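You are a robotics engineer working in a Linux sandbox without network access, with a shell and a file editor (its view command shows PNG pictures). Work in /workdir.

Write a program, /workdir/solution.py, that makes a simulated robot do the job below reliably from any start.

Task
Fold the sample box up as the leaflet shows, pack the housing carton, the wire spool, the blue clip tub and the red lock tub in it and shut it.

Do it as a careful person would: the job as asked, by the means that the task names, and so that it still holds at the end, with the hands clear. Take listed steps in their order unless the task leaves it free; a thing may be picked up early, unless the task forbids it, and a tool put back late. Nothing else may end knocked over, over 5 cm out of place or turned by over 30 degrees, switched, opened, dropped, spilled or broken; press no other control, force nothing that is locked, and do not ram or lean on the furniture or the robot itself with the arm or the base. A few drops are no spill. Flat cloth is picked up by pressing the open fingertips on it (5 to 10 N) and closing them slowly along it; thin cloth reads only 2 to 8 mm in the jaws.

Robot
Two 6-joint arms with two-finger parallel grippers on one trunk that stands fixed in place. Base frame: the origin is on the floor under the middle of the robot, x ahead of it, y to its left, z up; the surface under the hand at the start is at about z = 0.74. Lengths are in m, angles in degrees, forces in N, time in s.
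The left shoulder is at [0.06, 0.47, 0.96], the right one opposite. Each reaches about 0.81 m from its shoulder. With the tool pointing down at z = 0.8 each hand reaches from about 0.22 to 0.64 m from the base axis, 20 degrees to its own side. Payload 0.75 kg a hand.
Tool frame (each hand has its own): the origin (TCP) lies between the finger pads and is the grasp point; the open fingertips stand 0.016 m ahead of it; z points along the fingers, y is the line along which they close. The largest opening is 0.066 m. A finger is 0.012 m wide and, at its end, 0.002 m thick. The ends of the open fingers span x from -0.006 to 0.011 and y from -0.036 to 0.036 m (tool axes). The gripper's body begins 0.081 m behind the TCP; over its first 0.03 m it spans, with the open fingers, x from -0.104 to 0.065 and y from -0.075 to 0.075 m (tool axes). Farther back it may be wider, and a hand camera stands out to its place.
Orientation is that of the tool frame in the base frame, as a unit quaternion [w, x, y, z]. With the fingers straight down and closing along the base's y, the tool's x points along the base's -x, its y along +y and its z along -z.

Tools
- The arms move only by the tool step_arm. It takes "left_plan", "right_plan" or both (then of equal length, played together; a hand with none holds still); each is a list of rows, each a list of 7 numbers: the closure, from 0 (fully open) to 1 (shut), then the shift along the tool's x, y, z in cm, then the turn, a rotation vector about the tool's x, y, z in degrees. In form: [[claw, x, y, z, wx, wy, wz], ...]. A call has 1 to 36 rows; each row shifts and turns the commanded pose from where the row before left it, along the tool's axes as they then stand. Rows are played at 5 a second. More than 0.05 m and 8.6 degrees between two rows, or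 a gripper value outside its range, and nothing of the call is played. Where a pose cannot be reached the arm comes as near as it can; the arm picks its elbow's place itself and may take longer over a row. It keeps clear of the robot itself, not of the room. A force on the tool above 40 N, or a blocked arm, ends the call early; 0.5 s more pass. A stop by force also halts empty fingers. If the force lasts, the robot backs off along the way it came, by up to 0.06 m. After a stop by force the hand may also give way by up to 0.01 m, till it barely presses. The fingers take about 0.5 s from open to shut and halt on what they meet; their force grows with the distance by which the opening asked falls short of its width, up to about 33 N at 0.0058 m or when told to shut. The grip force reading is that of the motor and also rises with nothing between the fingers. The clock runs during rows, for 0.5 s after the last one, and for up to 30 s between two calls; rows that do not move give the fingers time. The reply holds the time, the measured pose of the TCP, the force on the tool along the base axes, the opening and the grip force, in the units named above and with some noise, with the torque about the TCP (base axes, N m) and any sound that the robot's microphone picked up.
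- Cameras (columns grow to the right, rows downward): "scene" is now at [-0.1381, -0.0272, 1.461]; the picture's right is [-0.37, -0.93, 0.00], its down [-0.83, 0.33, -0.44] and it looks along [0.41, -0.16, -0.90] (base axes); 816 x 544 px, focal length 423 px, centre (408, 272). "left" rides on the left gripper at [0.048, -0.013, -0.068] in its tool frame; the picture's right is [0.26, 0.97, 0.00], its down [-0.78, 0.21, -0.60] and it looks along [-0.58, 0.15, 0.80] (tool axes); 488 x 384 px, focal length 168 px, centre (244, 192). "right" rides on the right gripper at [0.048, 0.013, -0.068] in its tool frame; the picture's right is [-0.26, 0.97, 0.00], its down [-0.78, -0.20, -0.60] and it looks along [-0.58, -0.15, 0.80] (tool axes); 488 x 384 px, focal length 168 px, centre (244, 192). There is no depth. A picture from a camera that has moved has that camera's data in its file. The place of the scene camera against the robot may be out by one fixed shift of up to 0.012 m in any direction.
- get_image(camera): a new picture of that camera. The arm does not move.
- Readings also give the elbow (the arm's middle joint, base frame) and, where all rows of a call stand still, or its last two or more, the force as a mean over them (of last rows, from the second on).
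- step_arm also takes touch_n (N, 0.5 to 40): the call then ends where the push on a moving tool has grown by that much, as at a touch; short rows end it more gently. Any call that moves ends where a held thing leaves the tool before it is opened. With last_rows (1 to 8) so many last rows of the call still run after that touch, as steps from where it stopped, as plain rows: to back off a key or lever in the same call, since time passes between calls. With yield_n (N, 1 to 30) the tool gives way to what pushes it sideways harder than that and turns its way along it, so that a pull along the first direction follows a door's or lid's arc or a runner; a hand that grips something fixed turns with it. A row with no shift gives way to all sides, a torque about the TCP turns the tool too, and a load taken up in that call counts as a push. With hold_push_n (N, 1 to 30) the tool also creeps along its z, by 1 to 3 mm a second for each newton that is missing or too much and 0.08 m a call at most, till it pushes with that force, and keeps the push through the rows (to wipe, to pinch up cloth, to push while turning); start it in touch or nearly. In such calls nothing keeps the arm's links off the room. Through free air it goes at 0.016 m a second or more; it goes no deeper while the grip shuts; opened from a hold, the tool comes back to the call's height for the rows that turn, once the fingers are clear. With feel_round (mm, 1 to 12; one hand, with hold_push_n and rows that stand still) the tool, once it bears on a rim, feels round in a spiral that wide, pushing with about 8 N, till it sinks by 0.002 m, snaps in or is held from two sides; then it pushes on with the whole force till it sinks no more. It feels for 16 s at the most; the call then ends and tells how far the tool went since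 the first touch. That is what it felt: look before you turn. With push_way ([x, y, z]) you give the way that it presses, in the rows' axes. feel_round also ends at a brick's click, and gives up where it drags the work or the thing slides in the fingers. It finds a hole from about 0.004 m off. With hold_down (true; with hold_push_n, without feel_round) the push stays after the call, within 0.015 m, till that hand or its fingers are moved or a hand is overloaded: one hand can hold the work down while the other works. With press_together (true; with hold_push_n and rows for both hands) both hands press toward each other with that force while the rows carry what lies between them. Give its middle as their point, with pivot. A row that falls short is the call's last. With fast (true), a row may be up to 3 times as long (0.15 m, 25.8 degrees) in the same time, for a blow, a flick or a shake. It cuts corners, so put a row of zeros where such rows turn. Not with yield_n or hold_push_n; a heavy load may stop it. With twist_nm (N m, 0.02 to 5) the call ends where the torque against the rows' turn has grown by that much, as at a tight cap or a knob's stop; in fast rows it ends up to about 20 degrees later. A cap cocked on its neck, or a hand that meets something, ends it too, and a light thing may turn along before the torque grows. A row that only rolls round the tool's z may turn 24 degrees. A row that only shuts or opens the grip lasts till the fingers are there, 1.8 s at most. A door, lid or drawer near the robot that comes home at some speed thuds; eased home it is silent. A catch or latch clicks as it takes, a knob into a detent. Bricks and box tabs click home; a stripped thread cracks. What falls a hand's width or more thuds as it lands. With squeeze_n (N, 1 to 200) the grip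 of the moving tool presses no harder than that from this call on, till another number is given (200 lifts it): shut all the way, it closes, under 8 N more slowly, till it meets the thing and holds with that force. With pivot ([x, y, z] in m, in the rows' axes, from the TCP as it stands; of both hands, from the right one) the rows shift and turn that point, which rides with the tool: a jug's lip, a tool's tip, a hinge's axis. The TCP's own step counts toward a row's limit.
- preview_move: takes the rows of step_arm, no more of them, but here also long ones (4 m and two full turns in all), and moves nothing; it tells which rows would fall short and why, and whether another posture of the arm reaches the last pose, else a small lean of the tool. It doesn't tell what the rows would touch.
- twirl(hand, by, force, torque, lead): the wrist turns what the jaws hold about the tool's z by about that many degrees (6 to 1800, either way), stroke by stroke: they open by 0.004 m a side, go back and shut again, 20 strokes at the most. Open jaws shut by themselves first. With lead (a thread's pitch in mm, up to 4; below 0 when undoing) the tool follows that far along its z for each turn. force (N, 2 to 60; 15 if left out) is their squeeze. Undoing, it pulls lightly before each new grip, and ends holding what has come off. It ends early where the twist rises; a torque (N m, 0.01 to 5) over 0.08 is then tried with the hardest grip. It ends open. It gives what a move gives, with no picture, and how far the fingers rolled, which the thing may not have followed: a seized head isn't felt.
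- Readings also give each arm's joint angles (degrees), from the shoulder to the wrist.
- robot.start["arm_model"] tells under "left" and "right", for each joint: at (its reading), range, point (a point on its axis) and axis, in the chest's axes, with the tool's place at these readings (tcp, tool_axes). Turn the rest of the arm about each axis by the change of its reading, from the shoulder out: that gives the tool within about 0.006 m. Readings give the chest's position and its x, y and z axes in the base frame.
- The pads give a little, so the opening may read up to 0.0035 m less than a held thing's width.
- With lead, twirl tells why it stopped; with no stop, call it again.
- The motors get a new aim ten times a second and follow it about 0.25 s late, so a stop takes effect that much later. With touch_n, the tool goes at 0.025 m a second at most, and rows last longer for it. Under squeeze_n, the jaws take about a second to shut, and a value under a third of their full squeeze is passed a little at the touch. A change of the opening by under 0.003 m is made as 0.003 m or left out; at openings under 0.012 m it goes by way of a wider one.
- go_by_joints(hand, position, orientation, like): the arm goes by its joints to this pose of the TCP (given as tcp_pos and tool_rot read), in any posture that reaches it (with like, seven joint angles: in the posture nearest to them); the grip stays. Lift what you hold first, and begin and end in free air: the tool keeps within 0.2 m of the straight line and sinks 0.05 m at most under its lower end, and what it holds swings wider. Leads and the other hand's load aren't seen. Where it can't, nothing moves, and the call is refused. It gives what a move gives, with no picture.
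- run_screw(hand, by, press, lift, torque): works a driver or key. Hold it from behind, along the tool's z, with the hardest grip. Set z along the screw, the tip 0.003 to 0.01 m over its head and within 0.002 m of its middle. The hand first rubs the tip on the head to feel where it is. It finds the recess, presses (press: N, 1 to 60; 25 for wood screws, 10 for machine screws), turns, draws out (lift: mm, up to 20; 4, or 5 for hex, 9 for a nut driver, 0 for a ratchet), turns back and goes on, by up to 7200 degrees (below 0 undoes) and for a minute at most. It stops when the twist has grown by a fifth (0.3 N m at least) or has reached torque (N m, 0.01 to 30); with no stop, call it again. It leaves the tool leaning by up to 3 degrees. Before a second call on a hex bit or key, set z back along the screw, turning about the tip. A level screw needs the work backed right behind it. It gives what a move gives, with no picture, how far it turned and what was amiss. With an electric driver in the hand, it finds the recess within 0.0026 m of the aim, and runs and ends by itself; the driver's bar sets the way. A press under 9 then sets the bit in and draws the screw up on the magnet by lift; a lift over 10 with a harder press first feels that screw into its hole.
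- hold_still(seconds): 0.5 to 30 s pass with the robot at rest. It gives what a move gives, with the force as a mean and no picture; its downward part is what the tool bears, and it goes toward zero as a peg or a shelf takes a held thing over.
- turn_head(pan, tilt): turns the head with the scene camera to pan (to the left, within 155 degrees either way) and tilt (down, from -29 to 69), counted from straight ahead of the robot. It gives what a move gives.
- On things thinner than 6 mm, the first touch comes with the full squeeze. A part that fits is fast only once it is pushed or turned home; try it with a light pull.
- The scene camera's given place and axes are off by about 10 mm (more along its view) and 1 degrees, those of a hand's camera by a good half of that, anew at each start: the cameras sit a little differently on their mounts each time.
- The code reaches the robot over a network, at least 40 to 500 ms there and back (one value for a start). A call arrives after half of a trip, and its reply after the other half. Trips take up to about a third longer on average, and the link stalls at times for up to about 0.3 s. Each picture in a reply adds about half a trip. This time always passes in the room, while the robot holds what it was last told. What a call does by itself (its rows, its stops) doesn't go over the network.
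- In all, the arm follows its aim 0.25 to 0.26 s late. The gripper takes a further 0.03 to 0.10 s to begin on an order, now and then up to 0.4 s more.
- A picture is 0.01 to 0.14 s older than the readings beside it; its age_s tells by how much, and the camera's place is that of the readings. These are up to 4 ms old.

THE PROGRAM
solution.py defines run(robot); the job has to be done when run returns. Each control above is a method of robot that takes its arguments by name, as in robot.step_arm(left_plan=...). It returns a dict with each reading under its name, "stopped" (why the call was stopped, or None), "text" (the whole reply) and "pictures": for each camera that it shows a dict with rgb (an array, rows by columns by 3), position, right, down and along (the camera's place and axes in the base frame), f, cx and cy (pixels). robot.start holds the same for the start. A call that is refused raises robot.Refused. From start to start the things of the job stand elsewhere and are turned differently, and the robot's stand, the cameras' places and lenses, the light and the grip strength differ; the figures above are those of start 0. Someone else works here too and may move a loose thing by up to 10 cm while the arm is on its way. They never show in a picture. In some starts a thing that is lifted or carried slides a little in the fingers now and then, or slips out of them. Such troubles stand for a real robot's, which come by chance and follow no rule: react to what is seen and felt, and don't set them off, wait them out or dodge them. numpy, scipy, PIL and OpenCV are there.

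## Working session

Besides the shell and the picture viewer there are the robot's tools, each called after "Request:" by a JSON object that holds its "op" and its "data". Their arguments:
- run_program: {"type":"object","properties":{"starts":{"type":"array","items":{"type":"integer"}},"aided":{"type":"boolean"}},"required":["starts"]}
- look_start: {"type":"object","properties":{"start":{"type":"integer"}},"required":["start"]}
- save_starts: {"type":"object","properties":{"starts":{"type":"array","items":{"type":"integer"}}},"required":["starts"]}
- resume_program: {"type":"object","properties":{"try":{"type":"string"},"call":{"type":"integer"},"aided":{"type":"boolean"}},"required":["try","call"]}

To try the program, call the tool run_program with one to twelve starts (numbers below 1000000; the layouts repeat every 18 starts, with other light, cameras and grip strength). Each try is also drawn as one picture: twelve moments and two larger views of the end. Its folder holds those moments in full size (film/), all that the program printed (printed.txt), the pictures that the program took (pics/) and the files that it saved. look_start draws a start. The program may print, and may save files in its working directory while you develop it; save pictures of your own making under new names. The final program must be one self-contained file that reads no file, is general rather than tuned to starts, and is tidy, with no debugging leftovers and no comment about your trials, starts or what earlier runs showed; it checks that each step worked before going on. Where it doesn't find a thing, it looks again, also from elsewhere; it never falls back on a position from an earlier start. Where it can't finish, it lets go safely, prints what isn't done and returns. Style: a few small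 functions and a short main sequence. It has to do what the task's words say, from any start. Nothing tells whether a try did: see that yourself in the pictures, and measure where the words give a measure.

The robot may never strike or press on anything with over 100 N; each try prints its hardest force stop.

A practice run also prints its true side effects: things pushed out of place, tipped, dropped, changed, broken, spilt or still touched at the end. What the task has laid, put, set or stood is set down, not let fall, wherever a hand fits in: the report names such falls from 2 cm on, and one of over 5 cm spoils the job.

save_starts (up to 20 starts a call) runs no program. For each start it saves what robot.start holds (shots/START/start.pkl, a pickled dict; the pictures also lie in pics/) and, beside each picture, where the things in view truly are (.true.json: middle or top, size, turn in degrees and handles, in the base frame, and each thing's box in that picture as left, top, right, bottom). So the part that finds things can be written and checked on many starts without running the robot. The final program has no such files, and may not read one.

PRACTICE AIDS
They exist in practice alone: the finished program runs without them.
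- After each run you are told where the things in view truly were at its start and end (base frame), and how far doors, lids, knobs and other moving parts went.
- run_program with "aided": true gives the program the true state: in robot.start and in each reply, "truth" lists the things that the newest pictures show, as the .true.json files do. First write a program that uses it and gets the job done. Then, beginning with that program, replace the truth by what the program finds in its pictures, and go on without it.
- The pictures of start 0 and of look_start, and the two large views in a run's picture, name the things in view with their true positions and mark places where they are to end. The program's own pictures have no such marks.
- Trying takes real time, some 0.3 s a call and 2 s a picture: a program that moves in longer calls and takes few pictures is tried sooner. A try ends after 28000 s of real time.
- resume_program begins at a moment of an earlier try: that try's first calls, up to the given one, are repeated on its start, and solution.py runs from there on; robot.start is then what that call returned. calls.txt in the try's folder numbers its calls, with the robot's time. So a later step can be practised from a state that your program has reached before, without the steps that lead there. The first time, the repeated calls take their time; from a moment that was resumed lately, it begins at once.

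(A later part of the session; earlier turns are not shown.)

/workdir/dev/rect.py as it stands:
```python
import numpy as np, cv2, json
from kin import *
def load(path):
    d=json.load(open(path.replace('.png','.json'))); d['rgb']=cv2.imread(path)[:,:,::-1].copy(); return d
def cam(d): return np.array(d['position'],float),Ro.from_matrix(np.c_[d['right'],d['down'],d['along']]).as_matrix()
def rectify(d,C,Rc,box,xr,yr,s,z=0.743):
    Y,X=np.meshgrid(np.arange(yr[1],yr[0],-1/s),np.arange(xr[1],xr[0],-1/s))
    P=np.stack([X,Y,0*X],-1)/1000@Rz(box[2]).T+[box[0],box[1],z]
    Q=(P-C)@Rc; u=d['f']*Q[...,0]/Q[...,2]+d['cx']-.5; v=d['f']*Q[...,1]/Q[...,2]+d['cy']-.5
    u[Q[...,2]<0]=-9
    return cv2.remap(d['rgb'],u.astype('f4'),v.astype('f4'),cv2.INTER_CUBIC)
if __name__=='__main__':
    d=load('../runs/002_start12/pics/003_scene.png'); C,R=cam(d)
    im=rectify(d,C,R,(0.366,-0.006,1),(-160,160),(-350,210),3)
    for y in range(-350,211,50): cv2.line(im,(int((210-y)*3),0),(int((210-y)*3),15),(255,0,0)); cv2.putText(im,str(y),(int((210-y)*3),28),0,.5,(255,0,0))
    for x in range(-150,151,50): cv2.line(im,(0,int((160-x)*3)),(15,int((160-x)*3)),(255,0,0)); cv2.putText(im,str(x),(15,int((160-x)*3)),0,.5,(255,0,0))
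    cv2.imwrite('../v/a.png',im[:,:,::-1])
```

```bash
cd /workdir; cat src/c_box.py src/f_fold.py src/dev.py src/e1.py src/mk.sh; cat dev/fake.py
```

```text
# ---------------------------------------------------------------- the box

def both_sides(half):
    return half + [(x, -y) for x, y in reversed(half)]


def mirrored(outline):
    return [(x, -y) for x, y in reversed(outline)]


def ear(length):
    return [(0, 2.9), (length, 2.9), (length, 35.2), (length - 20.4, 45.3), (0, 45.3)]


WING = [(0, 4.4), (16.2, 12.6), (28.7, 28.4), (39.3, 49.1), (39.3, 131.4), (0, 146.7)]
# Each panel: parent, hinge place and heading in the parent, outline. A panel's x runs away
# from its hinge and its z is the normal of its inner face. The base's y points to the front wall.
PANELS = {
    "base": (None, (0, 0), 0, both_sides([(-86.5, -81.5), (86.5, -81.5)])),
    "far side": ("base", (86.5, 0), 0, both_sides([(0, -78), (47.2, -78)])),
    "near side": ("base", (-86.5, 0), 180, both_sides([(0, -78), (47.2, -78)])),
    "far front ear": ("far side", (0, 78), 90, mirrored(ear(60))),
    "far back ear": ("far side", (0, -78), -90, ear(55.2)),
    "near front ear": ("near side", (0, -78), -90, ear(60)),
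    "near back ear": ("near side", (0, 78), 90, mirrored(ear(55.2))),
    "front": ("base", (0, 81.5), 90, both_sides([(0, -87.9), (47, -87.9)])),
    "top": ("front", (47, 0), 0, both_sides([(0, -87.9), (6.8, -87.9)])),
    "inner": ("top", (6.8, 0), 0, both_sides([(0, -82.8), (44.8, -82.8)])),
    "back": ("base", (0, -81.5), -90, both_sides([(0, -86.6), (47.1, -86.6)])),
    "lid": ("back", (47.1, 0), 0, both_sides([(0, -82), (152.9, -82)])),
    "flap": ("lid", (152.9, 0), 0, both_sides([(0, -77.8), (39.2, -65.8)])),
    "far wing": ("lid", (0, 82), 90, mirrored(WING)),
    "near wing": ("lid", (0, -82), -90, WING),
}
HINGES = list(PANELS)[1:]


def lying(x, y, yaw):
    return shift(x, y, TABLE + CARD / 2) @ turn(Z, yaw)


class Box:
    """Where the blank lies and how far each crease is folded."""

    def __init__(self, pose, angles=None):
        self.pose, self.angles = pose, dict.fromkeys(HINGES, 0.0) | (angles or {})

    def bent(self, **angles):
        return Box(self.pose, self.angles | angles)

    def frame(self, name, angle=None):
        parent, place, heading, _ = PANELS[name]
        if parent is None:
            return self.pose
        angle = self.angles[name] if angle is None else angle
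        return self.frame(parent) @ shift(*place) @ turn(Z, heading) @ turn(Y, -angle)


# ---------------------------------------------------------------- folding

def pinching(panel, reach, along=0.0, camera=1, slant=0.0):
    """The hand taking a panel by its faces, its fingertips `reach` from the hinge."""
    return panel @ shift(reach, along) @ turn(Z, slant) @ turn(Y, 90) @ tip(camera)


class Folder(Body):
    def flip(self, arm, name, along, camera, roll=32):
        """Pin the base with one finger, squeeze the wall's edge with the other and roll it up."""
        crease = self.box.frame(name, 0) @ shift(0, along, CARD / 2)
        edge = 47.2 * cos(self.box.angles[name])

        def hand(x, z, lean, gap):
            return crease @ shift(x, 0, z) @ turn(Y, -lean) @ tip(camera, -gap / 2)

        x, on = edge + 3.5 - OPEN, -26 * camera
        self.move(arm, Step(hand(x, 45, -2.6, OPEN), OPEN), Step(hand(x, 0, -2.6, OPEN), pace=9),
                  Step(push=17, on=on, rows=2))
        self.move(arm, Step(gap=0), Step(rows=2), squeeze_n=13)
        for lean in (roll / 3, roll * 2 / 3, roll):
            x = min(-1, 1 + apply(inv(crease) @ arm.pose, (0, -camera * arm.opening / 2, 16))[0])
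            self.move(arm, Step(hand(x, 0, lean, arm.opening), push=15, on=on, rows=3))
            if arm.opening < 25:
                break
        arm.gap = gap = arm.opening
        self.move(arm, Step(hand(x, 0, lean, gap), push=4, on=on, rows=2),
                  Step(hand(x, 4, lean, gap + 6), gap + 6, push=0, rows=2),
                  Step(hand(x, 8, lean, gap + 16), gap + 16, rows=2),
                  Step(hand(x, 45, 0, gap + 16)), squeeze_n=200)

    def take_wall(self, arm, name, along, camera, lean=15):
        """Close the jaws on a slightly raised wall, which stands it up; returns the grip's reach."""
        angle = self.box.angles[name]
        edge = self.box.frame(name) @ shift(47.2, along) @ turn(Y, angle + lean)
        depth = min((47.2 * sin(angle) - 1) / cos(lean), 39 * sin(angle + lean))
        gap = depth * cos(angle + lean) / sin(angle + lean) + 16
        around = edge @ shift(6, 0, -depth) @ tip(camera, gap / 2)
        reach = 46 - depth
        self.move(arm, Step(around @ shift(z=-35), gap), Step(around, pace=8),
                  Step(pinching(self.box.frame(name, 90 - lean), reach, along, camera), 8, rows=7),
                  Step(gap=0, rows=3))
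        return reach

    def fold_side(self, name, along, camera):
        arm = self.right
        for _ in range(4):
            self.flip(arm, name, along, camera)
            self.see(arm)
            if self.box.angles[name] > 16:
                break
        else:
            raise Trouble("no flip")
        reach = self.take_wall(arm, name, along, camera)
        def held(angle):
            return pinching(self.box.frame(name, angle), reach, along, camera)
        self.move(arm, *[Step(held(a), push=3) for a in sweep(75, 136)], Step(rows=40))
        self.move(arm, *[Step(held(a)) for a in sweep(136, 80)], Step(push=0))
        return held(80)

# DEV
import pickle
NAMES={'right side':'near side','left side':'far side','right front ear':'near front ear','left front ear':'far front ear','right back ear':'near back ear','left back ear':'far back ear','front wall':'front','wall top':'top','inner wall':'inner','back wall':'back','lid':'lid','lid flap':'flap','left lid wing':'far wing','right lid wing':'near wing'}
np.set_printoptions(suppress=True,precision=1,linewidth=200)
CAL={17:([.04,-.47,.63,1.02,-1.74,-2.07],[1.07,.77,-.81,-3.46,.69,1.39]),12:([-1.83,-.88,.77,5.39,-.42,4.41],[-1.11,.44,-.82,1.49,3,-1.14])}
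def short(n): return ''.join(w[0] for w in n.split()) if ' ' in n else n
class Dev(Folder):
    def __init__(s,robot,start=17,resume=None):
        st=pickle.load(open(f'/workdir/shots/{start}/start.pkl','rb'))
        Body.__init__(s,robot,st); s.out=open('out.txt','w'); s.states={}; s.truth=Box(lying(0,0,0)); s.tilt=0; s.shown={}; s.box=s.truth; s.n=0; s.things={}
        if resume:
            S=pickle.load(open(f'/workdir/runs/{resume}/state.pkl','rb')); t=min(S,key=lambda t:abs(t-robot.start['time'])); s.states={k:v for k,v in S.items() if k<=t}
            l,r,b,tr,s.n=S[t]; vars(s.left).update(l); vars(s.right).update(r); s.box=Box(*b); s.truth=Box(*tr); print('resumed at',t,robot.start['time'],s.n,file=s.out)
        else:
            for a,c in zip((s.left,s.right),CAL[start]): a.offset=np.radians(c); a.settle(a.reading,a.joints)
            robot.get_image(camera='scene'); s.n=1
        s.n-=1; s.take(robot.start)
        if not resume: s.see()
    def take(s,r):
        Body.take(s,r); s.n+=1; s.truth=Box(s.truth.pose,s.truth.angles)
        for x in r.get('truth') or []:
            if x['name']=='sample box': s.truth.pose=lying(x['centre'][0]*1e3,x['centre'][1]*1e3,x['yaw']+180); s.tilt=(round(x['centre'][2]*1e3-741.5),x['tilt'])
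            elif x['name'][11:] in NAMES: s.truth.angles[NAMES[x['name'][11:]]]=x['now']
            else: s.things[x['name']]=x
    def save(s):
        s.states[s.reply['time']]=(dict(vars(s.left)),dict(vars(s.right)),(s.box.pose,dict(s.box.angles)),(s.truth.pose,dict(s.truth.angles)),s.n); pickle.dump(s.states,open('state.pkl','wb'))
    def jump(s,*a): Folder.jump(s,*a); s.save()
    def move_both(s,plans,**k):
        try: Folder.move_both(s,plans,**k); s.save()
        finally:
            import sys; f=sys._getframe(1)
            while f.f_code.co_name in('move','move_both'): f=f.f_back
            for a in plans: s.note(f.f_code.co_name,a)
    def see(s,arm=None): s.box=Box(s.truth.pose,s.truth.angles)
    def pic(s,c): s.robot.get_image(camera=c); s.n+=1
    def note(s,tag,a):
        b=s.truth; Bi=inv(b.pose); p=apply(Bi@a.pose,(3.4,0,16)); e=p-apply(Bi@a.aim,(3.4,0,16)); f=lambda v:','.join(f'{x:.0f}' for x in v)
        now={short(k):round(v) for k,v in b.angles.items()}; now['@']=f([*b.pose[:2,3],rotvec(b.pose)[2]])+(str(s.tilt) if s.tilt and (abs(s.tilt[0])>1 or s.tilt[1]) else '')
        d=' '.join(f'{k}={v}' for k,v in now.items() if (v!=s.shown.get(k) if k=='@' else abs(v-s.shown.get(k,0))>1 and not s.shown.update({k:v}))); s.shown['@']=now['@']
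        ex=[l for l in s.reply['text'].split('\n') if any(w in l for w in('sound','click','thud','hear','stopped in','out of reach'))]
        print(s.n,tag,a.name[0],f(p),'e',f(e),f'g{a.opening:.0f}/{a.grip:.0f} F{np.linalg.norm(s.reply[a.name+"_contact_force"]):.0f}',d,*[x[:70] for x in ex],file=s.out,flush=True)
def run(robot):
    F=Dev(robot); R=F.right
    # drag
    top=F.box.pose@shift(0,-20,1.5)@tip(-1); F.jump(R,shift(z=80)@top)
    d=shift(-55,-15)
    F.move(R,Step(top,40,pace=12),Step(push=8),Step(d@top,pace=10),Step(push=0),Step(shift(z=60)@d@top)); F.see()
    g=F.fold_side('far side',-45,-1)
    goal=lying(410,-100,0); m=goal@inv(F.box.pose)
    F.move(R,Step(m@g,pace=12)); F.move(R,Step(gap=30,rows=2),Step(m@g@shift(z=-50)),Step(goal@shift(-60,-45,80)@tip(-1))); F.see()
    g=F.fold_side('near side',45,1)
    F.move(R,Step(gap=30,rows=2),Step(g@shift(z=-60))); F.see(); F.pic('right')
#!/bin/bash
cd /workdir/src; cat a_base.py b_arm.py c_box.py f_fold.py dev.py "$@" > ../solution.py; python3 -m py_compile ../solution.py
import sys,pickle,json,numpy as np,runpy,os
sys.path.insert(0,'/workdir/dev')
from kin import *
class Fake:
    class Refused(Exception): pass
    def __init__(s,n):
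        s.start=pickle.load(open(f'/workdir/shots/{n}/start.pkl','rb')); d=json.load(open(f'/workdir/shots/{n}/pics/000_scene.true.json')); s.start['truth']=d if isinstance(d,list) else d['things']
        s.r=dict(s.start); s.bend(**{'left side':17,'right side':17}); s.K={h:Kin(s.start['arm_model'][h]) for h in ('left','right')}; s.t=0; s.Q={h:[] for h in s.K}
    def put(s,h,p,R,like=None):
        q,e=s.K[h].ik(p,R,np.radians(like or s.r[h+'_joint angles'])[J6]); s.Q[h].append(np.degrees(q))
        s.r.update({h+'_tcp_pos':list(p),h+'_tool_rot':quat(R),h+'_joint angles':list(np.degrees(np.insert(q,2,0)))})
    def go_by_joints(s,hand,position,orientation,like=None): s.put(hand,np.array(position),qmat(orientation),like); s.t+=2; return dict(s.r)
    def step_arm(s,left_plan=None,right_plan=None,**k):
        for h,pl in (('left',left_plan),('right',right_plan)):
            for row in pl or []:
                assert np.linalg.norm(row[1:4])<=5 and np.linalg.norm(row[4:])<=8.6 and 0<=row[0]<=1,row
                R=qmat(s.r[h+'_tool_rot']); s.put(h,s.r[h+'_tcp_pos']+R@row[1:4]/100,R@rv(np.radians(row[4:]))); s.r[h+'_opening']=.066*(1-row[0]) if row[0]<1 else .045
        s.t+=len(left_plan or right_plan)*.2+.8; return dict(s.r)
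    def bend(s,**k):
        for x in s.r['truth']:
            if x['name'][11:] in k: x['now']=k[x['name'][11:]]
    def get_image(s,camera): return dict(pictures={camera:s.start['pictures'][camera]},truth=s.r['truth'])
    def turn_head(s,**k): return dict(s.r)
if __name__=='__main__':
    os.chdir('/tmp'); F=Fake(int(sys.argv[1]) if len(sys.argv)>1 else 17); runpy.run_path('/workdir/solution.py')['run'](F)
    print('ok',round(F.t),'s')
    for h,Q in F.Q.items():
        if Q: print(h,np.min(Q,0).round(),np.max(Q,0).round())
```

View /workdir/shots/17/pics/000_scene.png

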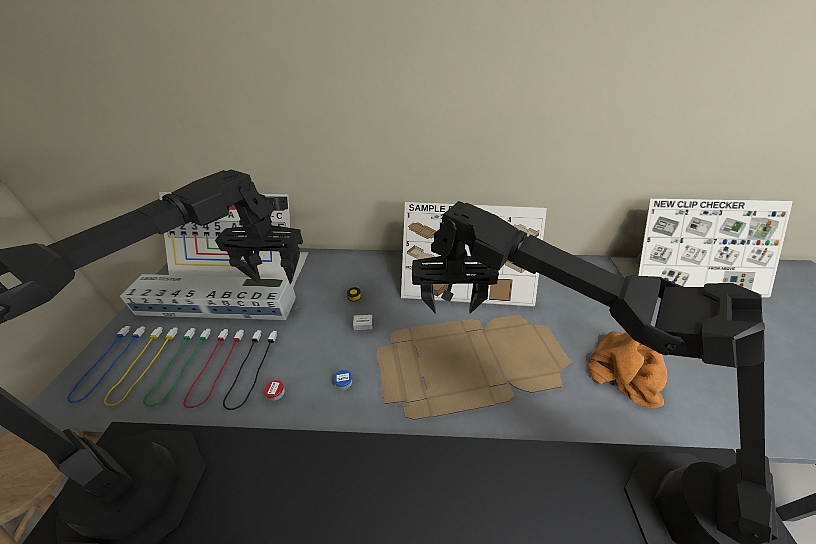

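Request:
{"op": "run_program", "data": {"starts": [17], "aided": true}}

```text
start 17: the program crashed; ended at 68 s after 23 calls; force stops 0; side effects: none; picture: runs/020_start17/film.png
truly, at the start (base frame, m): sample box middle [0.405, -0.088, 0.741], turned -167.0 degrees; housing carton middle [0.526, 0.156, 0.751], turned 96.0 degrees; sample box inside top [0.406, -0.09, 0.743], turned -167.0 degrees; wire spool middle [0.642, 0.203, 0.751], turned 96.0 degrees; blue clip tub middle [0.338, 0.178, 0.751], turned 103.0 degrees; red lock tub middle [0.302, 0.339, 0.751], turned -3.0 degrees; sample box right side middle [0.298, -0.113, 0.741], turned to 0.0 degrees (shut 90.0, open 0.0); sample box front wall middle [0.381, 0.014, 0.741], turned to -0.0 degrees (shut 90.0, open 0.0); sample box right front ear middle [0.274, -0.009, 0.741], turned to -0.0 degrees (shut 90.0, open 0.0); sample box wall top middle [0.375, 0.041, 0.741], turned to -0.0 degrees (shut 90.0, open 0.0); sample box inner wall middle [0.369, 0.066, 0.741], turned to 0.0 degrees (shut 90.0, open 0.0); sample box back wall middle [0.43, -0.19, 0.741], turned to -0.0 degrees (shut 90.0, open 0.0); sample box right back ear middle [0.323, -0.215, 0.741], turned to 0.0 degrees (shut 90.0, open 0.0); sample box left side middle [0.513, -0.063, 0.741], turned to 0.0 degrees (shut 90.0, open 0.0); sample box left front ear middle [0.488, 0.042, 0.741], turned to -0.0 degrees (shut 90.0, open 0.0); black lead plug middle [0.467, 0.406, 0.746], turned -90.0 degrees
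truly, at the end (base frame, m): sample box middle [0.359, -0.096, 0.741], turned -165.0 degrees; housing carton middle [0.526, 0.156, 0.751], turned 96.0 degrees; sample box inside top [0.36, -0.098, 0.743], turned -165.0 degrees; wire spool middle [0.642, 0.203, 0.751], turned 96.0 degrees; blue clip tub middle [0.338, 0.178, 0.751], turned 103.0 degrees; red lock tub middle [0.302, 0.339, 0.751], turned -3.0 degrees; sample box left side middle [0.466, -0.068, 0.742], turned to 1.2 degrees (shut 90.0, open 0.0); sample box left back ear middle [0.492, -0.169, 0.742], turned to 0.2 degrees (shut 90.0, open 0.0); sample box back wall middle [0.386, -0.198, 0.741], turned to 0.0 degrees (shut 90.0, open 0.0); sample box left front ear middle [0.438, 0.036, 0.742], turned to 0.1 degrees (shut 90.0, open 0.0); sample box front wall middle [0.332, 0.006, 0.742], turned to 0.1 degrees (shut 90.0, open 0.0); sample box left lid wing middle [0.509, -0.272, 0.742], turned to 0.0 degrees (shut 90.0, open 0.0); sample box lid middle [0.412, -0.294, 0.741], turned to -0.0 degrees (shut 90.0, open 0.0); sample box wall top middle [0.325, 0.032, 0.742], turned to -0.0 degrees (shut 90.0, open 0.0); sample box right side middle [0.253, -0.124, 0.742], turned to 0.2 degrees (shut 90.0, open 0.0); sample box right back ear middle [0.28, -0.225, 0.742], turned to 0.2 degrees (shut 90.0, open 0.0)
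truly, parts that move: sample box right side turns from 90 (shut) to 0 (open) degrees: 0 at the start, 0 to 0.2 on the way, 0.2 at the end; sample box front wall turns from 90 (shut) to 0 (open) degrees: -0 at the start, -0 to 0.2 on the way, 0.1 at the end; sample box right front ear turns from 90 (shut) to 0 (open) degrees: -0 at the start, -0 to -0 on the way, -0 at the end; sample box wall top turns from 90 (shut) to 0 (open) degrees: -0 at the start, -0 to -0 on the way, -0 at the end; sample box inner wall turns from 90 (shut) to 0 (open) degrees: 0 at the start, 0 to 0 on the way, -0 at the end; sample box back wall turns from 90 (shut) to 0 (open) degrees: -0 at the start, -0 to 0.2 on the way, 0 at the end; sample box right back ear turns from 90 (shut) to 0 (open) degrees: 0 at the start, 0 to 0.3 on the way, 0.2 at the end; sample box left side turns from 90 (shut) to 0 (open) degrees: 0 at the start, 0 to 1.2 on the way, 1.2 at the end
Traceback (most recent call last):
  File "solution.py", line 382, in run
    g=F.fold_side('far side',-45,-1)
  File "solution.py", line 327, in fold_side
    raise Trouble("no flip")
<run_path>.Trouble: no flip
```

```bash
cd /workdir; cat runs/020_start17/out.txt; cat dev/e8.py | head -70; cat dev/e9.py | head -60
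```

```text
3 run r -8,-20,60 e -1,1,-1 g40/0 F7 @=356,-100,16
4 flip r 102,-48,-2 e -2,-3,-2 g64/0 F28 
5 flip r 102,-47,-1 e -1,-2,-1 g61/11 F26 @=357,-100,16
6 flip r 100,-46,5 e -4,-3,-2 g51/0 F17 @=356,-100,15
7 flip r 84,-46,5 e -9,-3,-6 g18/0 F9 @=362,-98,15
8 flip r 92,-46,47 e -1,-2,0 g35/0 F18 @=356,-99,15
9 flip r 102,-47,-2 e -2,-2,-2 g65/0 F24 
10 flip r 101,-47,-2 e -1,-3,-2 g62/13 F24 @=358,-99,15
11 flip r 97,-47,4 e -5,-3,-3 g46/0 F10 
12 flip r 81,-47,3 e -10,-2,-6 g15/0 F13 @=363,-97,15
13 flip r 88,-46,46 e -2,-1,-0 g31/0 F18 @=359,-98,15
14 flip r 102,-48,-2 e -2,-3,-2 g64/0 F26 
15 flip r 101,-47,-2 e -2,-2,-2 g63/11 F28 @=360,-98,15
16 flip r 96,-48,4 e -6,-3,-3 g45/0 F13 @=360,-97,15
17 flip r 78,-48,2 e -11,-3,-8 g0/18 F9 @=366,-96,15
18 flip r 84,-47,46 e -0,-0,-0 g16/0 F17 @=358,-97,15
19 flip r 103,-47,-2 e -1,-2,-2 g65/0 F26 
20 flip r 102,-46,-1 e -1,-1,-1 g62/11 F24 @=359,-97,15
21 flip r 99,-47,5 e -5,-2,-3 g46/0 F11 @=357,-97,15
22 flip r 81,-46,2 e -11,-2,-7 g0/6 F6 @=365,-95,14
23 flip r 82,-46,45 e -1,-0,-1 g16/0 F18 @=359,-96,15
def run(robot):
    E=Ex(robot); B=E.B; at=E.at; rep=E.rep
    R0=tool(90,0,0); Y=-20
    B.jump('right',E.W(-100,Y,100),E.Bx@R0)
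    inn=np.array((3,33,16.)); ok=False
    for sq,N in ((8,15),(13,22)):
        E.sync()
        B.move(right=[at((-70.5,Y,15),Ry(-2.6)@R0,pt=inn,push=[0,0,0],claw=0)])
        B.move(right=[at((-70.5,Y,3),Ry(-2.6)@R0,pt=inn),at((-70.5,Y,3),Ry(-2.6)@R0,pt=inn,push=[0,0,-N],on=[0,.026,.016],n=3)],step=.005); rep('down',pt=inn)
        B.move(right=[dict(claw=1),dict(n=3)],squeeze_n=sq); rep('squeeze',pt=inn)
        for a in (0,3,6,10,15,20,25):
            w=E.R.open*1000; tip=np.array((3,w/2,16))
            if w<45: break
            B.move(right=[at((-133.7+w,Y,3),Ry(a)@R0,pt=tip,push=[0,0,-N],n=2)],step=.002); rep(('roll',a),pt=tip)
            if a>=10 and E.st().get('sideR',0)<1: break
        else: ok=True; B.pic('right'); break
        B.move(right=[dict(push=[0,0,0]),dict(claw=0)],squeeze_n=200)
    if ok:
        B.move(right=[dict(claw=0),dict(n=4)],squeeze_n=200); rep('open',pt=inn)
        B.move(right=[at((-72,Y,3),R0,pt=inn,push=[0,0,-10])]); rep('level',pt=inn)
        for w in (50,40,30,20,10,0):
            tip=np.array((3,w/2,16))
            B.move(right=[at((-72-min(11,(66-w)/4),Y,3),R0,pt=tip,push=[0,0,-10],claw=claw(w),n=3)]); rep(('close',w),pt=tip)
        B.move(right=[dict(push=[0,0,0]),at((-86.5,Y,25),R0,claw=.4,n=2),dict(claw=0,n=5)]); rep('let go')
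        B.move(right=[dict(n=15)]); rep('wait')
        B.pic('right')
def run(robot):
    E=Ex(robot); B=E.B; B.load('018_start17',17)
    H=Hinge(E,'right','sideR',(-86.5,-45),180,47.2,flip=1)
    E.o=np.array([.40,-.19,TABLE]); E.Bx=Rz(7)
    H.go(H.P(62,16,step=.012)); H.rep('drag')
    for t,wait in ((119,20),(119,0),(119,50),(138,0),(138,20)):
        E.sync(); p,R=H.a.true(); q=H.H.T@(E.Bx.T@(p+R@[0,0,.016]-E.o)*1000-H.o); H.d=np.hypot(q[0],q[2]-1.5)
        H.go(*[H.P(a,H.d,N=3) for a in np.arange(max(H.th(),60)+5,t,5).tolist()+[t]]); H.rep(('fold',t))
        if wait: H.go(dict(n=5*wait)); H.rep('held')
        H.go(H.P(t-40,H.d,N=0),H.P(t-45,H.d,N=0,claw=claw(36),n=2),dict(n=3)); H.rep('rest')
        H.go(dict(n=35)); H.rep('rest')
        E.sync(); th=max(H.th(),55); H.go(H.P(th,20)); H.go(dict(claw=1),dict(n=2))
        if H.w()<1.2: break
```

```bash
cd /workdir/dev; cat model.py; cat a5b.py a8.py
```

```text
import numpy as np, cv2
from kin import *
THICK=0.003
G0=dict(side=133.7,eo=131.8,ei=89.4,fe=138,fc=117.7,fx=121.7,be=133.2,bc=112.6,bx=121.7,wx=87.9,ix=82.8,ie=180.1,tab=183.1,t0=30.7,t1=64.3,s0=29.6,s1=65.3,sa=72.6,sb=76.4,
 bw=86.6,w0=133,w1x=98.2,w1y=141.2,w2x=110.7,w2y=157,wo=121.3,w3=177.7,w4=260,w5=275.3,f0=77.8,f1=65.8,fl=320.7)
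def build(g):
    from types import SimpleNamespace as N
    g=N(**g)
    P={}
    def add(n,parent,pivot,axis,poly,free):
        P[n]=dict(parent=parent,pivot=np.r_[pivot,0]/1000,axis=np.r_[axis,0.],poly=np.array(poly,float)/1000,free=[np.array(f,float)/1000 for f in free])
    mir=lambda pts:[(-x,y) for x,y in pts][::-1]
    slot=[(g.s0,g.sa),(g.s0,g.sb),(g.s1,g.sb),(g.s1,g.sa),(g.s0,g.sa)]
    add('base',None,(0,0),(0,0),[(-86.5,-81.5),(86.5,-81.5),(86.5,81.5),(-86.5,81.5)],[slot,mir(slot)])
    add('front','base',(0,81.5),(1,0),[(-g.wx,81.5),(g.wx,81.5),(g.wx,128.5),(-g.wx,128.5)],[[(g.wx,81.5),(g.wx,128.5)],[(-g.wx,128.5),(-g.wx,81.5)]])
    add('top','front',(0,128.5),(1,0),[(-g.wx,128.5),(g.wx,128.5),(g.wx,135.3),(-g.wx,135.3)],[[(g.wx,128.5),(g.wx,135.3)],[(-g.wx,135.3),(-g.wx,128.5)]])
    e=[(g.ix,135.3),(g.ix,g.ie),(g.t1,g.ie),(g.t1,g.tab),(g.t0,g.tab),(g.t0,g.ie)]
    add('inner','top',(0,135.3),(1,0),[(-g.ix,135.3),(g.ix,135.3),(g.ix,g.ie),(-g.ix,g.ie)],[e+mir(e)])
    add('back','base',(0,-81.5),(-1,0),[(-g.bw,-128.6),(g.bw,-128.6),(g.bw,-81.5),(-g.bw,-81.5)],[[(g.bw,-128.6),(g.bw,-81.5)],[(-g.bw,-81.5),(-g.bw,-128.6)]])
    add('lid','back',(0,-128.6),(-1,0),[(-82,-281.5),(82,-281.5),(82,-128.6),(-82,-128.6)],[])
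    e=[(-g.f0,-281.5),(-g.f1,-g.fl),(g.f1,-g.fl),(g.f0,-281.5)]
    add('flap','lid',(0,-281.5),(-1,0),e,[e])
    for s,t in ((1,'L'),(-1,'R')):
        m=(lambda p:p) if s>0 else mir
        add('side'+t,'base',(s*86.5,0),(0,-s),m([(86.5,-78),(g.side,-78),(g.side,78),(86.5,78)]),[m([(g.side,-78),(g.side,78)])])
        e=m([(g.eo,78),(g.eo,g.fc),(g.fx,g.fe),(g.ei,g.fe),(g.ei,78)]); add('fear'+t,'side'+t,(0,78),(1,0),e,[e])
        e=m([(g.ei,-78),(g.ei,-g.be),(g.bx,-g.be),(g.eo,-g.bc),(g.eo,-78)]); add('bear'+t,'side'+t,(0,-78),(-1,0),e,[e])
        e=m([(82,-g.w5),(g.wo,-g.w4),(g.wo,-g.w3),(g.w2x,-g.w2y),(g.w1x,-g.w1y),(82,-g.w0)]); add('wing'+t,'lid',(s*82,0),(0,-s),e,[e])
    return P
class Model:
    def __init__(s,g=G0,counts=None):
        s.P=build(g); s.names=list(s.P); s.hinges=s.names[1:]
        pts=[];out=[];pan=[];s.counts=[]; k=0
        for i,n in enumerate(s.names):
            for line in s.P[n]['free']:
                for a,b in zip(line[:-1],line[1:]):
                    L=np.linalg.norm(b-a); m=max(1,int(L/.004)) if counts is None else counts[k]; k+=1; s.counts.append(m)
                    for t in (np.arange(m)+1)/(m+1):
                        pts.append(a+t*(b-a)); out.append(np.array([b[1]-a[1],a[0]-b[0]])/L); pan.append(i)
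        s.pts=np.c_[pts,np.zeros(len(pts))]; s.out=np.c_[out,np.zeros(len(pts))]; s.pan=np.array(pan)
        s.anc=np.zeros((len(s.names),len(s.names)),bool)
        for i,n in enumerate(s.names):
            while n: s.anc[i,s.names.index(n)]=True; n=s.P[n]['parent']
    def pose(s,ang):
        T={'base':(np.eye(3),np.zeros(3))}
        for n in s.hinges:
            p=s.P[n]; R,t=T[p['parent']]; r=rv(p['axis']*np.radians(ang.get(n,0))); T[n]=(R@r,t+R@(p['pivot']-r@p['pivot']))
        return T
    def hits(s,T,C,D,skip=None):
        """ray C+t*D: smallest t>0 at which a panel is met"""
        best=np.full(len(D),np.inf)
        for i,n in enumerate(s.names):
            R,t=T[n]; c=R.T@(C-t); d=D@R
            with np.errstate(all='ignore'):
                k=(np.sign(c[2])*THICK/2-c[2])/d[:,2]; q=c[:2]+k[:,None]*d[:,:2]; ok=k>0
                poly=s.P[n]['poly']
                for a,b in zip(poly,np.roll(poly,-1,0)): ok&=(b[0]-a[0])*(q[:,1]-a[1])-(b[1]-a[1])*(q[:,0]-a[0])>0
            if skip is not None: ok&=skip!=i
            best=np.where(ok&(k<best),k,best)
        return best
    def edges(s,ang,C):
        T=s.pose(ang); R=np.array([T[n][0] for n in s.names])[s.pan]; t=np.array([T[n][1] for n in s.names])[s.pan]
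        X=np.einsum('nij,nj->ni',R,s.pts)+t; O=np.einsum('nij,nj->ni',R,s.out); N=R[:,:,2]
        N=N*np.sign(((C-X)*N).sum(1))[:,None]; X=X+N*THICK/2
        return T,X,O,N
def project(pic,C,Rc,X):
    Q=(X-C)@Rc; z=np.maximum(Q[:,2],1e-4)
    return np.c_[pic['f']*Q[:,0]/z+pic['cx']-.5,pic['f']*Q[:,1]/z+pic['cy']-.5],Q
def sample(img,uv):
    return cv2.remap(img,uv[...,0].astype('f4'),uv[...,1].astype('f4'),cv2.INTER_LINEAR,borderMode=cv2.BORDER_REPLICATE)
def prep(pic):
    if 'tan' in pic: return
    im=cv2.GaussianBlur(pic['rgb'].astype('f4'),(0,0),.6); r,g,b=im.transpose(2,0,1)
    sm=cv2.GaussianBlur(im,(0,0),1.0); S=sm.sum(2)+15
    a=(sm[...,0]-sm[...,2])/S; c=(sm[...,0]-sm[...,1])/S
    card=(a>.11)&(a<.33)&(c>.025)&(c<.15)&(S>130)
    pic['card']=card.astype('f4'); pic['tan']=np.maximum(r-b,0)+.15*g
    pic['grey']=im.mean(2)
    dark=cv2.morphologyEx(((sm.max(2)<62)&(sm[...,0]-sm[...,2]<20)).astype('u1'),cv2.MORPH_OPEN,np.ones((7,7),'u1'))
    pic['dark']=cv2.dilate(dark,np.ones((7,7),'u1')).astype('f4')
def measure(M,pic,C,Rc,ang,reach):
    T,X,O,N=M.edges(ang,C); uv,Q=project(pic,C,Rc,X); H,W=pic['tan'].shape
    V=X-C; V/=np.linalg.norm(V,axis=1)[:,None]
    ok=(Q[:,2]>.02)&(uv[:,0]>3)&(uv[:,0]<W-4)&(uv[:,1]>3)&(uv[:,1]<H-4)&(np.abs((V*N).sum(1))>.15)
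    ok&=M.hits(T,C,X-C,M.pan)>.99
    tg=project(pic,C,Rc,X+np.cross(N,O)*1e-4)[0]-uv; n=np.c_[tg[:,1],-tg[:,0]]; n/=np.linalg.norm(n,axis=1)[:,None]+1e-12
    n*=np.sign(((project(pic,C,Rc,X+O*1e-4)[0]-uv)*n).sum(1))[:,None]
    i=np.flatnonzero(ok)
    if len(i)<3: return T,X,n,i[:0],np.zeros(0),np.zeros(0)
    d=np.arange(-reach-3,reach+3.1,.5); L=uv[i,None]+d[None,:,None]*n[i,None]
    tan=sample(pic['tan'],L); card=sample(pic['card'],L); dark=sample(pic['dark'],L)
    drop=(tan[:,4:-8]-tan[:,8:-4])/(tan[:,4:-8]+10); raw=tan[:,4:-8]-tan[:,8:-4]; dd=d[6:-6]
    inside=(L[:,6:-6,0]>1)&(L[:,6:-6,0]<W-2)&(L[:,6:-6,1]>1)&(L[:,6:-6,1]<H-2)
    good=(card[:,:-12]>.5)&(dark[:,6:-6]<.1)&(drop>.15)&inside
    sc=np.where(good,raw,0)*np.exp(-.5*(dd/reach)**2*1.5)
    k=sc.argmax(1); j=np.arange(len(i)); f=(sc[j,k]>0)&(k>0)&(k<len(dd)-1)&(sample(pic['dark'],uv[i,None])[:,0]<.1)
    k=np.clip(k,1,len(dd)-2); a,b,c=raw[j,k-1],raw[j,k],raw[j,k+1]
    off=dd[k]+.4+.5*np.clip(.5*(a-c)/np.minimum(a-2*b+c,-1e-6),-1,1)
    seen=sample(pic['dark'],uv[i,None])[:,0]<.1
    return T,X,n,i[f],off[f],i[seen]
def fit(M,pic,C,Rc,ang={},sig={},st=.01,sr=4,reaches=(24,16,10,6,4,3,2),about=None):
    prep(pic); C=C.copy(); Rc=Rc.copy(); ang0=dict(ang); ang={n:ang.get(n,0.) for n in M.hinges}; free=[n for n in M.hinges if sig.get(n,0)>0]
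    x=np.zeros(6+len(free)); W=1/np.r_[[st]*3,[np.radians(sr)]*3,[np.radians(sig[n]) for n in free]]**2
    for reach in reaches:
        T,X,n,i,off,seen=measure(M,pic,C,Rc,ang,reach)
        if len(i)<8: return None
        uv,Q=project(pic,C,Rc,X[i]); f=pic['f']
        g=np.c_[n[i]*f/Q[:,2:],-(n[i]*Q[:,:2]).sum(1)*f/Q[:,2]**2]@Rc.T
        o=C if about is None else about
        J=[-g,-np.cross(X[i]-o,g)]
        for h in free:
            R,t=T[h]; p=M.P[h]; J.append(((np.cross(R@p['axis'],X[i]-(R@p['pivot']+t))*g).sum(1)*M.anc[M.pan[i],M.names.index(h)])[:,None])
        J=np.concatenate(J,1); dx=np.zeros(len(x))
        for k in range(8):
            s=max(.5,reach*.5*.8**k); r=off-J@dx; w=1/(1+(r/s)**2)**2/max(s,1.5)**2
            A=J.T@(J*w[:,None])+np.diag(W); dx=np.linalg.solve(A,J.T@(w*off)-W*x)
        x+=dx; dR=rv(dx[3:6]); C=o+dR@(C-o)+dx[:3]; Rc=dR@Rc
        if about is not None: about=about+dx[:3]
        for h,d in zip(free,dx[6:]): ang[h]+=np.degrees(d)
    r=off-J@dx; inl=np.abs(r)<1
    return dict(C=C,R=Rc,ang=ang,n=int(inl.sum()),seen=len(seen),rms=float(np.sqrt(np.mean(r[inl]**2))) if inl.any() else 9,cov=np.linalg.inv(A),i=i,r=r,nrm=n[i],X=X[i],x=x,free=free)
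def draw(M,pic,C,Rc,ang,s=2,res=None):
    im=cv2.resize(pic['rgb'],None,fx=s,fy=s,interpolation=cv2.INTER_CUBIC)
    T,X,O,N=M.edges(ang,C); uv,Q=project(pic,C,Rc,X); ok=(Q[:,2]>.02)&(M.hits(T,C,X-C,M.pan)>.99)
    good=set() if res is None else set(res['i'][np.abs(res['r'])<1])
    for k in np.flatnonzero(ok):
        u=(uv[k]+.5)*s-.5
        if np.abs(u).max()<5000: cv2.circle(im,(int(round(u[0])),int(round(u[1]))),1,(0,255,0) if k in good else (255,0,0),-1)
    return im
from model import *
from rect import cam
from scipy.optimize import least_squares
np.set_printoptions(precision=2,suppress=True,linewidth=200)
FM={('004_start12','left'):[-5.63,2.9,1.9,.38,.09,-.06],('004_start12','right'):[-9.96,-4.11,12.3,-.27,-.39,.03],('004_start17','left'):[-5.17,3.02,7.37,.69,-.83,-.04],('004_start17','right'):[-2.34,-2.42,-3.25,-.22,.4,.69]}
OUT=pickle.load(open('fits.pkl','rb'))
for f,box in (('004_start12',(0.366,-0.006,1)),('004_start17',(0.405,-0.088,13))):
  m,L=pickle.load(open(f'../runs/{f}/log.pkl','rb'))
  for h in ('left','right'):
    K=Kin(m[h]); D=[o for o in OUT if o[0]==f and o[1]==h]
    def res(x,show=False):
        out=[]
        B=Rz(box[2]+x[14]); o=np.array([box[0]+x[12]/1000,box[1]+x[13]/1000,.7415])
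        for _,_,r,pic,z,pn,Rn in D:
            p=np.array(r[h+'_tcp_pos']); R=qmat(r[h+'_tool_rot']); C,Rc=cam(pic)
            q=np.radians(r[h+'_joint angles'])[J6]; p0,R0=K.fk(q); p1,R1=K.fk(q+np.radians(x[:6]))
            dR=R1@R0.T; pt=p+p1-p0; Rt=dR@R
            c=R.T@(C-p)+x[6:9]/1000; rc=rv(np.radians(x[9:12]))@R.T@Rc
            Cp=B.T@(pt+Rt@c-o); Rp=B.T@Rt@rc
            w=logR(Rp@z['R'].T); ab=z['C']+(z['R']@Rc.T)@(p-C); ap=Cp+(Rp@Rc.T)@(p-C)
            e=np.r_[ap-ab,w]; S=z['cov']+np.diag([.0005**2]*3+[.003**2]*3)
            out.append(np.linalg.solve(np.linalg.cholesky(S),e))
            if show: print('    ',e[:3]*1000,np.degrees(e[3:]))
        return np.r_[np.concatenate(out),(x[6:12]-FM[(f,h)])/[.4,.4,.4,.3,.3,.3],x/np.r_[[2]*3,3,3,8,[4]*3,[.7]*3,.3,.3,.3]]
    s=least_squares(res,np.zeros(15)); print(f,h,'joints',s.x[:6],'cam',s.x[6:9],s.x[9:12],'cost',s.cost)
from model import *
from rect import load,cam
import sys,re,glob
np.set_printoptions(precision=1,suppress=True,linewidth=200)
M=Model(); B=Rz(1); o=np.array([.366,-.006,.7415])
def mount0(s):
    z=np.array([-.5773,-.1533*s,.802]); x=np.array([-.2562*s,.9666,0]); z/=np.linalg.norm(z); x-=z*(x@z); x/=np.linalg.norm(x)
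    return np.array([.048,.013*s,-.068]),np.c_[x,np.cross(z,x),z]
c,rc=mount0(1); c=np.array([47.23-10,12.64-4.1,-67.97+11.4])/1000
s=pickle.load(open('../shots/12/start.pkl','rb')); K=Kin(s['arm_model']['right']); off=np.radians([-1.1,0.7,-1.,1.5,3.,-1.1]); q=np.radians([60,30,70,0,70,0])
for f in sorted(glob.glob('../runs/007*/pics/*right.png'))[1:]:
    pic=load(f); C,R=cam(pic); Rt=R@rc.T; p=C-Rt@[.0472,.0126,-.068]; q,e=K.ik(p,Rt,q); p,Rt=K.fk(q+off)
    z=fit(M,pic,B.T@(p+Rt@c-o),B.T@Rt@rc,about=B.T@(p-o),st=.005,sr=1.5,reaches=(16,10,6,4,3,2))
    R2=z['R']@rc.T; p2=z['C']-R2@c
    print(f[-14:],z['n'],z['seen'],'kin tip',(B.T@(p+Rt@[0,0,.016]-o))*1000+[0,0,1.5],'seen tip',(p2+R2@[0,0,.016])*1000+[0,0,1.5],np.degrees(logR(R2@(B.T@Rt).T)),np.sqrt(np.diag(z['cov']))[:3]*1000)
```

```bash
cd /workdir/dev; cat a7.py; cat mont.py; sed -n 1,60p e4.py; ls ../runs/008_start17 ../runs/008_start17/pics ../runs/004_start17/pics | head -70; cat ../shots/17/pics/000_scene.json
```

```text
from model import *
from rect import cam
from scipy.optimize import least_squares
np.set_printoptions(precision=2,suppress=True,linewidth=200)
OUT=pickle.load(open('fits.pkl','rb'))
def mount0(s):
    z=np.array([-.5773,-.1533*s,.802]); x=np.array([-.2562*s,.9666,0]); z/=np.linalg.norm(z); x-=z*(x@z); x/=np.linalg.norm(x)
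    return np.array([.048,.013*s,-.068]),np.c_[x,np.cross(z,x),z]
CAL={('004_start12','left'):[-5.5,3.6,.8,0,.1,-.1],('004_start12','right'):[-10.2,-3.2,10.3,0,-.2,0],('004_start17','left'):[-6,2.9,7.2,.2,-.9,0],('004_start17','right'):[-1.4,-1.8,-2.4,.4,.3,.1]}
D=[]
for (f,h),m in CAL.items():
    P=[o[3] for o in OUT if o[0]==f and o[1]==h]; g=np.sort([p['rgb'].astype('f4').max(2) for p in P],0)[-3]
    r=[o[2] for o in OUT if o[0]==f and o[1]==h]; c=np.mean([qmat(x[h+'_tool_rot']).T@(cam(p)[0]-x[h+'_tcp_pos']) for x,p in zip(r,P)],0); print(f,h,c*1000)
    D.append((h,g,P[0],np.array(m,float),c))
def outline(v):
    xa,xb,t,k1,k2,k3,za,t2=v
    return np.array([(xa+30*k1,t+30*k2,16-30),(xa,t,za),(xb,t2,16),(xb-30*k3,t2,16-30)])/1000
def pts(v):
    o=outline(v); T=[np.linspace(.05,.93,12),np.linspace(.2,.8,6),np.linspace(.07,.95,12)]
    X=np.array([o[i]+t*(o[i+1]-o[i]) for i in range(3) for t in T[i]]); G=np.array([o[i+1]-o[i] for i in range(3) for t in T[i]])
    return np.r_[X+[0,.033,0],(X+[0,.033,0])*[1,-1,1]],np.r_[G,G*[1,-1,1]]
def proj(d,m,X):
    C,R=mount0(1 if d[0]=='right' else -1); return project(d[2],d[4]+m[:3]/1000,rv(np.radians(m[3:]))@R,X)[0]
v=np.array([8,-1.5,0,.22,.34,.19,16,0.]); ms=[d[3].copy() for d in D]
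for reach in (14,10,6,4,3,2,2):
    X,G=pts(v); obs=[]
    for d,m in zip(D,ms):
        uv=proj(d,m,X); tg=proj(d,m,X+G*1e-3)-uv; n=np.c_[tg[:,1],-tg[:,0]]; n/=np.linalg.norm(n,axis=1)[:,None]; n*=np.where(np.arange(len(X))<len(X)//2,-1,1)[:,None]
        s=np.arange(-reach-1,reach+1.01,.25); I=sample(d[1],uv[:,None]+s[None,:,None]*n[:,None]); gr=I[:,8:]-I[:,:-8]
        w=np.maximum(gr-gr.max(1,keepdims=True)*.7,0); off=(w*s[4:-4]).sum(1)/(w.sum(1)+1e-9); obs.append((uv+off[:,None]*n,n,gr.max(1)>20))
    def res(x):
        X,_=pts(x[:8]); o=[]
        for k,d in enumerate(D):
            m=x[8+6*k:14+6*k]; u,n,ok=obs[k]; r=((proj(d,m,X)-u)*n).sum(1)[ok]; o+=[r/np.sqrt(1+np.abs(r)/.5)/.4,(m-d[3])/[1,1,3,.25,.25,.25]]
        return np.concatenate(o+[[(x[6]-16)/.3,x[7]/.3,(x[2]-x[7])/.5]])
    s=least_squares(res,np.r_[v,np.concatenate(ms)]); v=s.x[:8]; ms=list(s.x[8:].reshape(-1,6)); print(reach,v,s.cost)
print(np.array(ms)); ims=[]
for d,m in zip(D,ms):
    im=cv2.resize(d[1].astype('u1'),None,fx=3,fy=3,interpolation=cv2.INTER_CUBIC)[:,:,None].repeat(3,2).copy()
    for u in proj(d,m,pts(v)[0]): cv2.circle(im,tuple(((u+.5)*3).astype(int)),2,(0,0,255),-1)
    ims.append(im[330:750,330:1170])
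cv2.imwrite('../v/a.png',np.vstack([np.hstack(ims[:2]),np.hstack(ims[2:])]))
import sys,glob,cv2,numpy as np
# mont.py run [cols] [scale] [select...]
run=sorted(glob.glob(f'/workdir/runs/{sys.argv[1]}*'))[-1]; cols=int(sys.argv[2]); sc=float(sys.argv[3])
fs=[f for f in sorted(glob.glob(run+'/pics/*.png'),key=lambda f:int(f.split('/')[-1].split('_')[0])) if '/000_' not in f]
if len(sys.argv)>4: fs=eval('fs['+sys.argv[4]+']') if ':' in sys.argv[4] else [f for f in fs if f.split('/')[-1].split('_')[0].lstrip('0') in sys.argv[4:]]
ims=[]
for f in fs:
    im=cv2.imread(f)
    if 'scene' in f:
        import json; d=json.load(open(f[:-3]+'json')); Q=(np.array([.37,-.04,.8])-d['position'])@np.c_[d['right'],d['down'],d['along']]
        u,v=d['f']*Q[:2]/Q[2]+[408,272]; w=d['f']*.27/Q[2]; im=cv2.warpAffine(im,np.array([[244/w,0,244-u*244/w],[0,244/w,192-v*244/w]]),(488,384),flags=cv2.INTER_CUBIC)
    im=(255*(im/255.)**.75).astype('u1'); im=cv2.resize(im,None,fx=sc,fy=sc,interpolation=cv2.INTER_CUBIC if sc>1 else cv2.INTER_AREA); cv2.putText(im,f.split('/')[-1][:-4],(4,16),0,.55,(0,255,255),2); ims.append(im)
while len(ims)%cols: ims.append(ims[0]*0)
cv2.imwrite('/workdir/v/a.png',np.vstack([np.hstack(ims[i:i+cols]) for i in range(0,len(ims),cols)]))
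def run(robot):
    B=Bot(robot); L,R_=B.A['left'],B.A['right']
    L.off=np.radians([-1.8,-0.6,0.5,5.5,-0.4,4.4]); R_.off=np.radians([-1.1,0.7,-1.,1.5,3.,-1.1])
    out=open('out.txt','w')
    B.jump('left',[.33,.2,.95],tool(-75,35,15))
    for close in (0,90,-90):
      for tilt in (0,25):
        B.jump('right',[.36,-.12,.9],tool(90,tilt,close)); p0,R0=R_.cmd
        for x in (.27,.25,.23,.21,.19):
            r=robot.preview_move(right_plan=[[0,*(R0.T@[x-.36,0,0]*100),0,0,0],[0,*(R0.T@[0,0,-.144]*100),0,0,0]])
            print(close,tilt,x,r['text'],file=out)
    B.jump('left',[.36,.16,.90],frame([0,-.75,-.66],[1,0,0]))
    for k,(c,cl) in enumerate(((0,0),(45,0),(90,0),(90,1),(135,1),(180,1))):
        B.jump('right',[.36,-.06,.83],tool(90,10,c)); B.move(right=[dict(claw=cl,n=3)]); B.pic('left')
    B.pic('scene')
    pickle.dump(B.log,open('log.pkl','wb'))
../runs/004_start17/pics:
000_left.json
000_left.png
000_right.json
000_right.png
000_scene.json
000_scene.png
006_right.json
006_right.png
011_right.json
011_right.png
016_left.json
016_left.png
021_left.json
021_left.png
026_right.json
026_right.png
031_right.json
031_right.png
036_left.json
036_left.png
041_left.json
041_left.png
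046_right.json
046_right.png
051_right.json
051_right.png
056_left.json
056_left.png
061_left.json
061_left.png
066_right.json
066_right.png
071_right.json
071_right.png
076_left.json
076_left.png
081_left.json
081_left.png

../runs/008_start17:
calls.txt
film
film.png
out.txt
pics
printed.txt
solution.py

../runs/008_start17/pics:
000_left.json
000_left.png
000_right.json
000_right.png
000_scene.json
000_scene.png
005_right.json
005_right.png
015_right.json
015_right.png
020_right.json
020_right.png
025_right.json
025_right.png
030_right.json
030_right.png
035_scene.json
035_scene.png
{"position": [-0.1017, 0.0054, 1.4984], "right": [0.0511, -0.9987, 0.0], "down": [-0.6455, -0.033, -0.763], "along": [0.762, 0.039, -0.6464], "f": 323.5, "cx": 408.0, "cy": 272.0, "age_s": 0.027}
```

```bash
cd /workdir; ls runs/01[5-9]*/pics/*.png | grep -v 000_; ls runs/019_start17/film; python3 - <<'E'
import cv2,glob,numpy as np
fs=sorted(glob.glob('/workdir/runs/004_start17/pics/0[0-9][16]_*.png'))
ims=[cv2.imread(f) for f in fs[:6]]
cv2.imwrite('/workdir/v/a.png',np.vstack([np.hstack(ims[:3]),np.hstack(ims[3:6])]))
E
```

```text
runs/015_start17/pics/021_right.png
runs/015_start17/pics/048_right.png
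runs/016_start17/pics/027_right.png
runs/016_start17/pics/054_right.png
runs/017_start17/pics/030_right.png
runs/017_start17/pics/059_right.png
00_0s.png
01_22s.png
02_45s.png
03_65s.png
04_83s.png
05_104s.png
06_120s.png
07_145s.png
08_172s.png
09_216s.png
10_260s.png
11_303s.png
```

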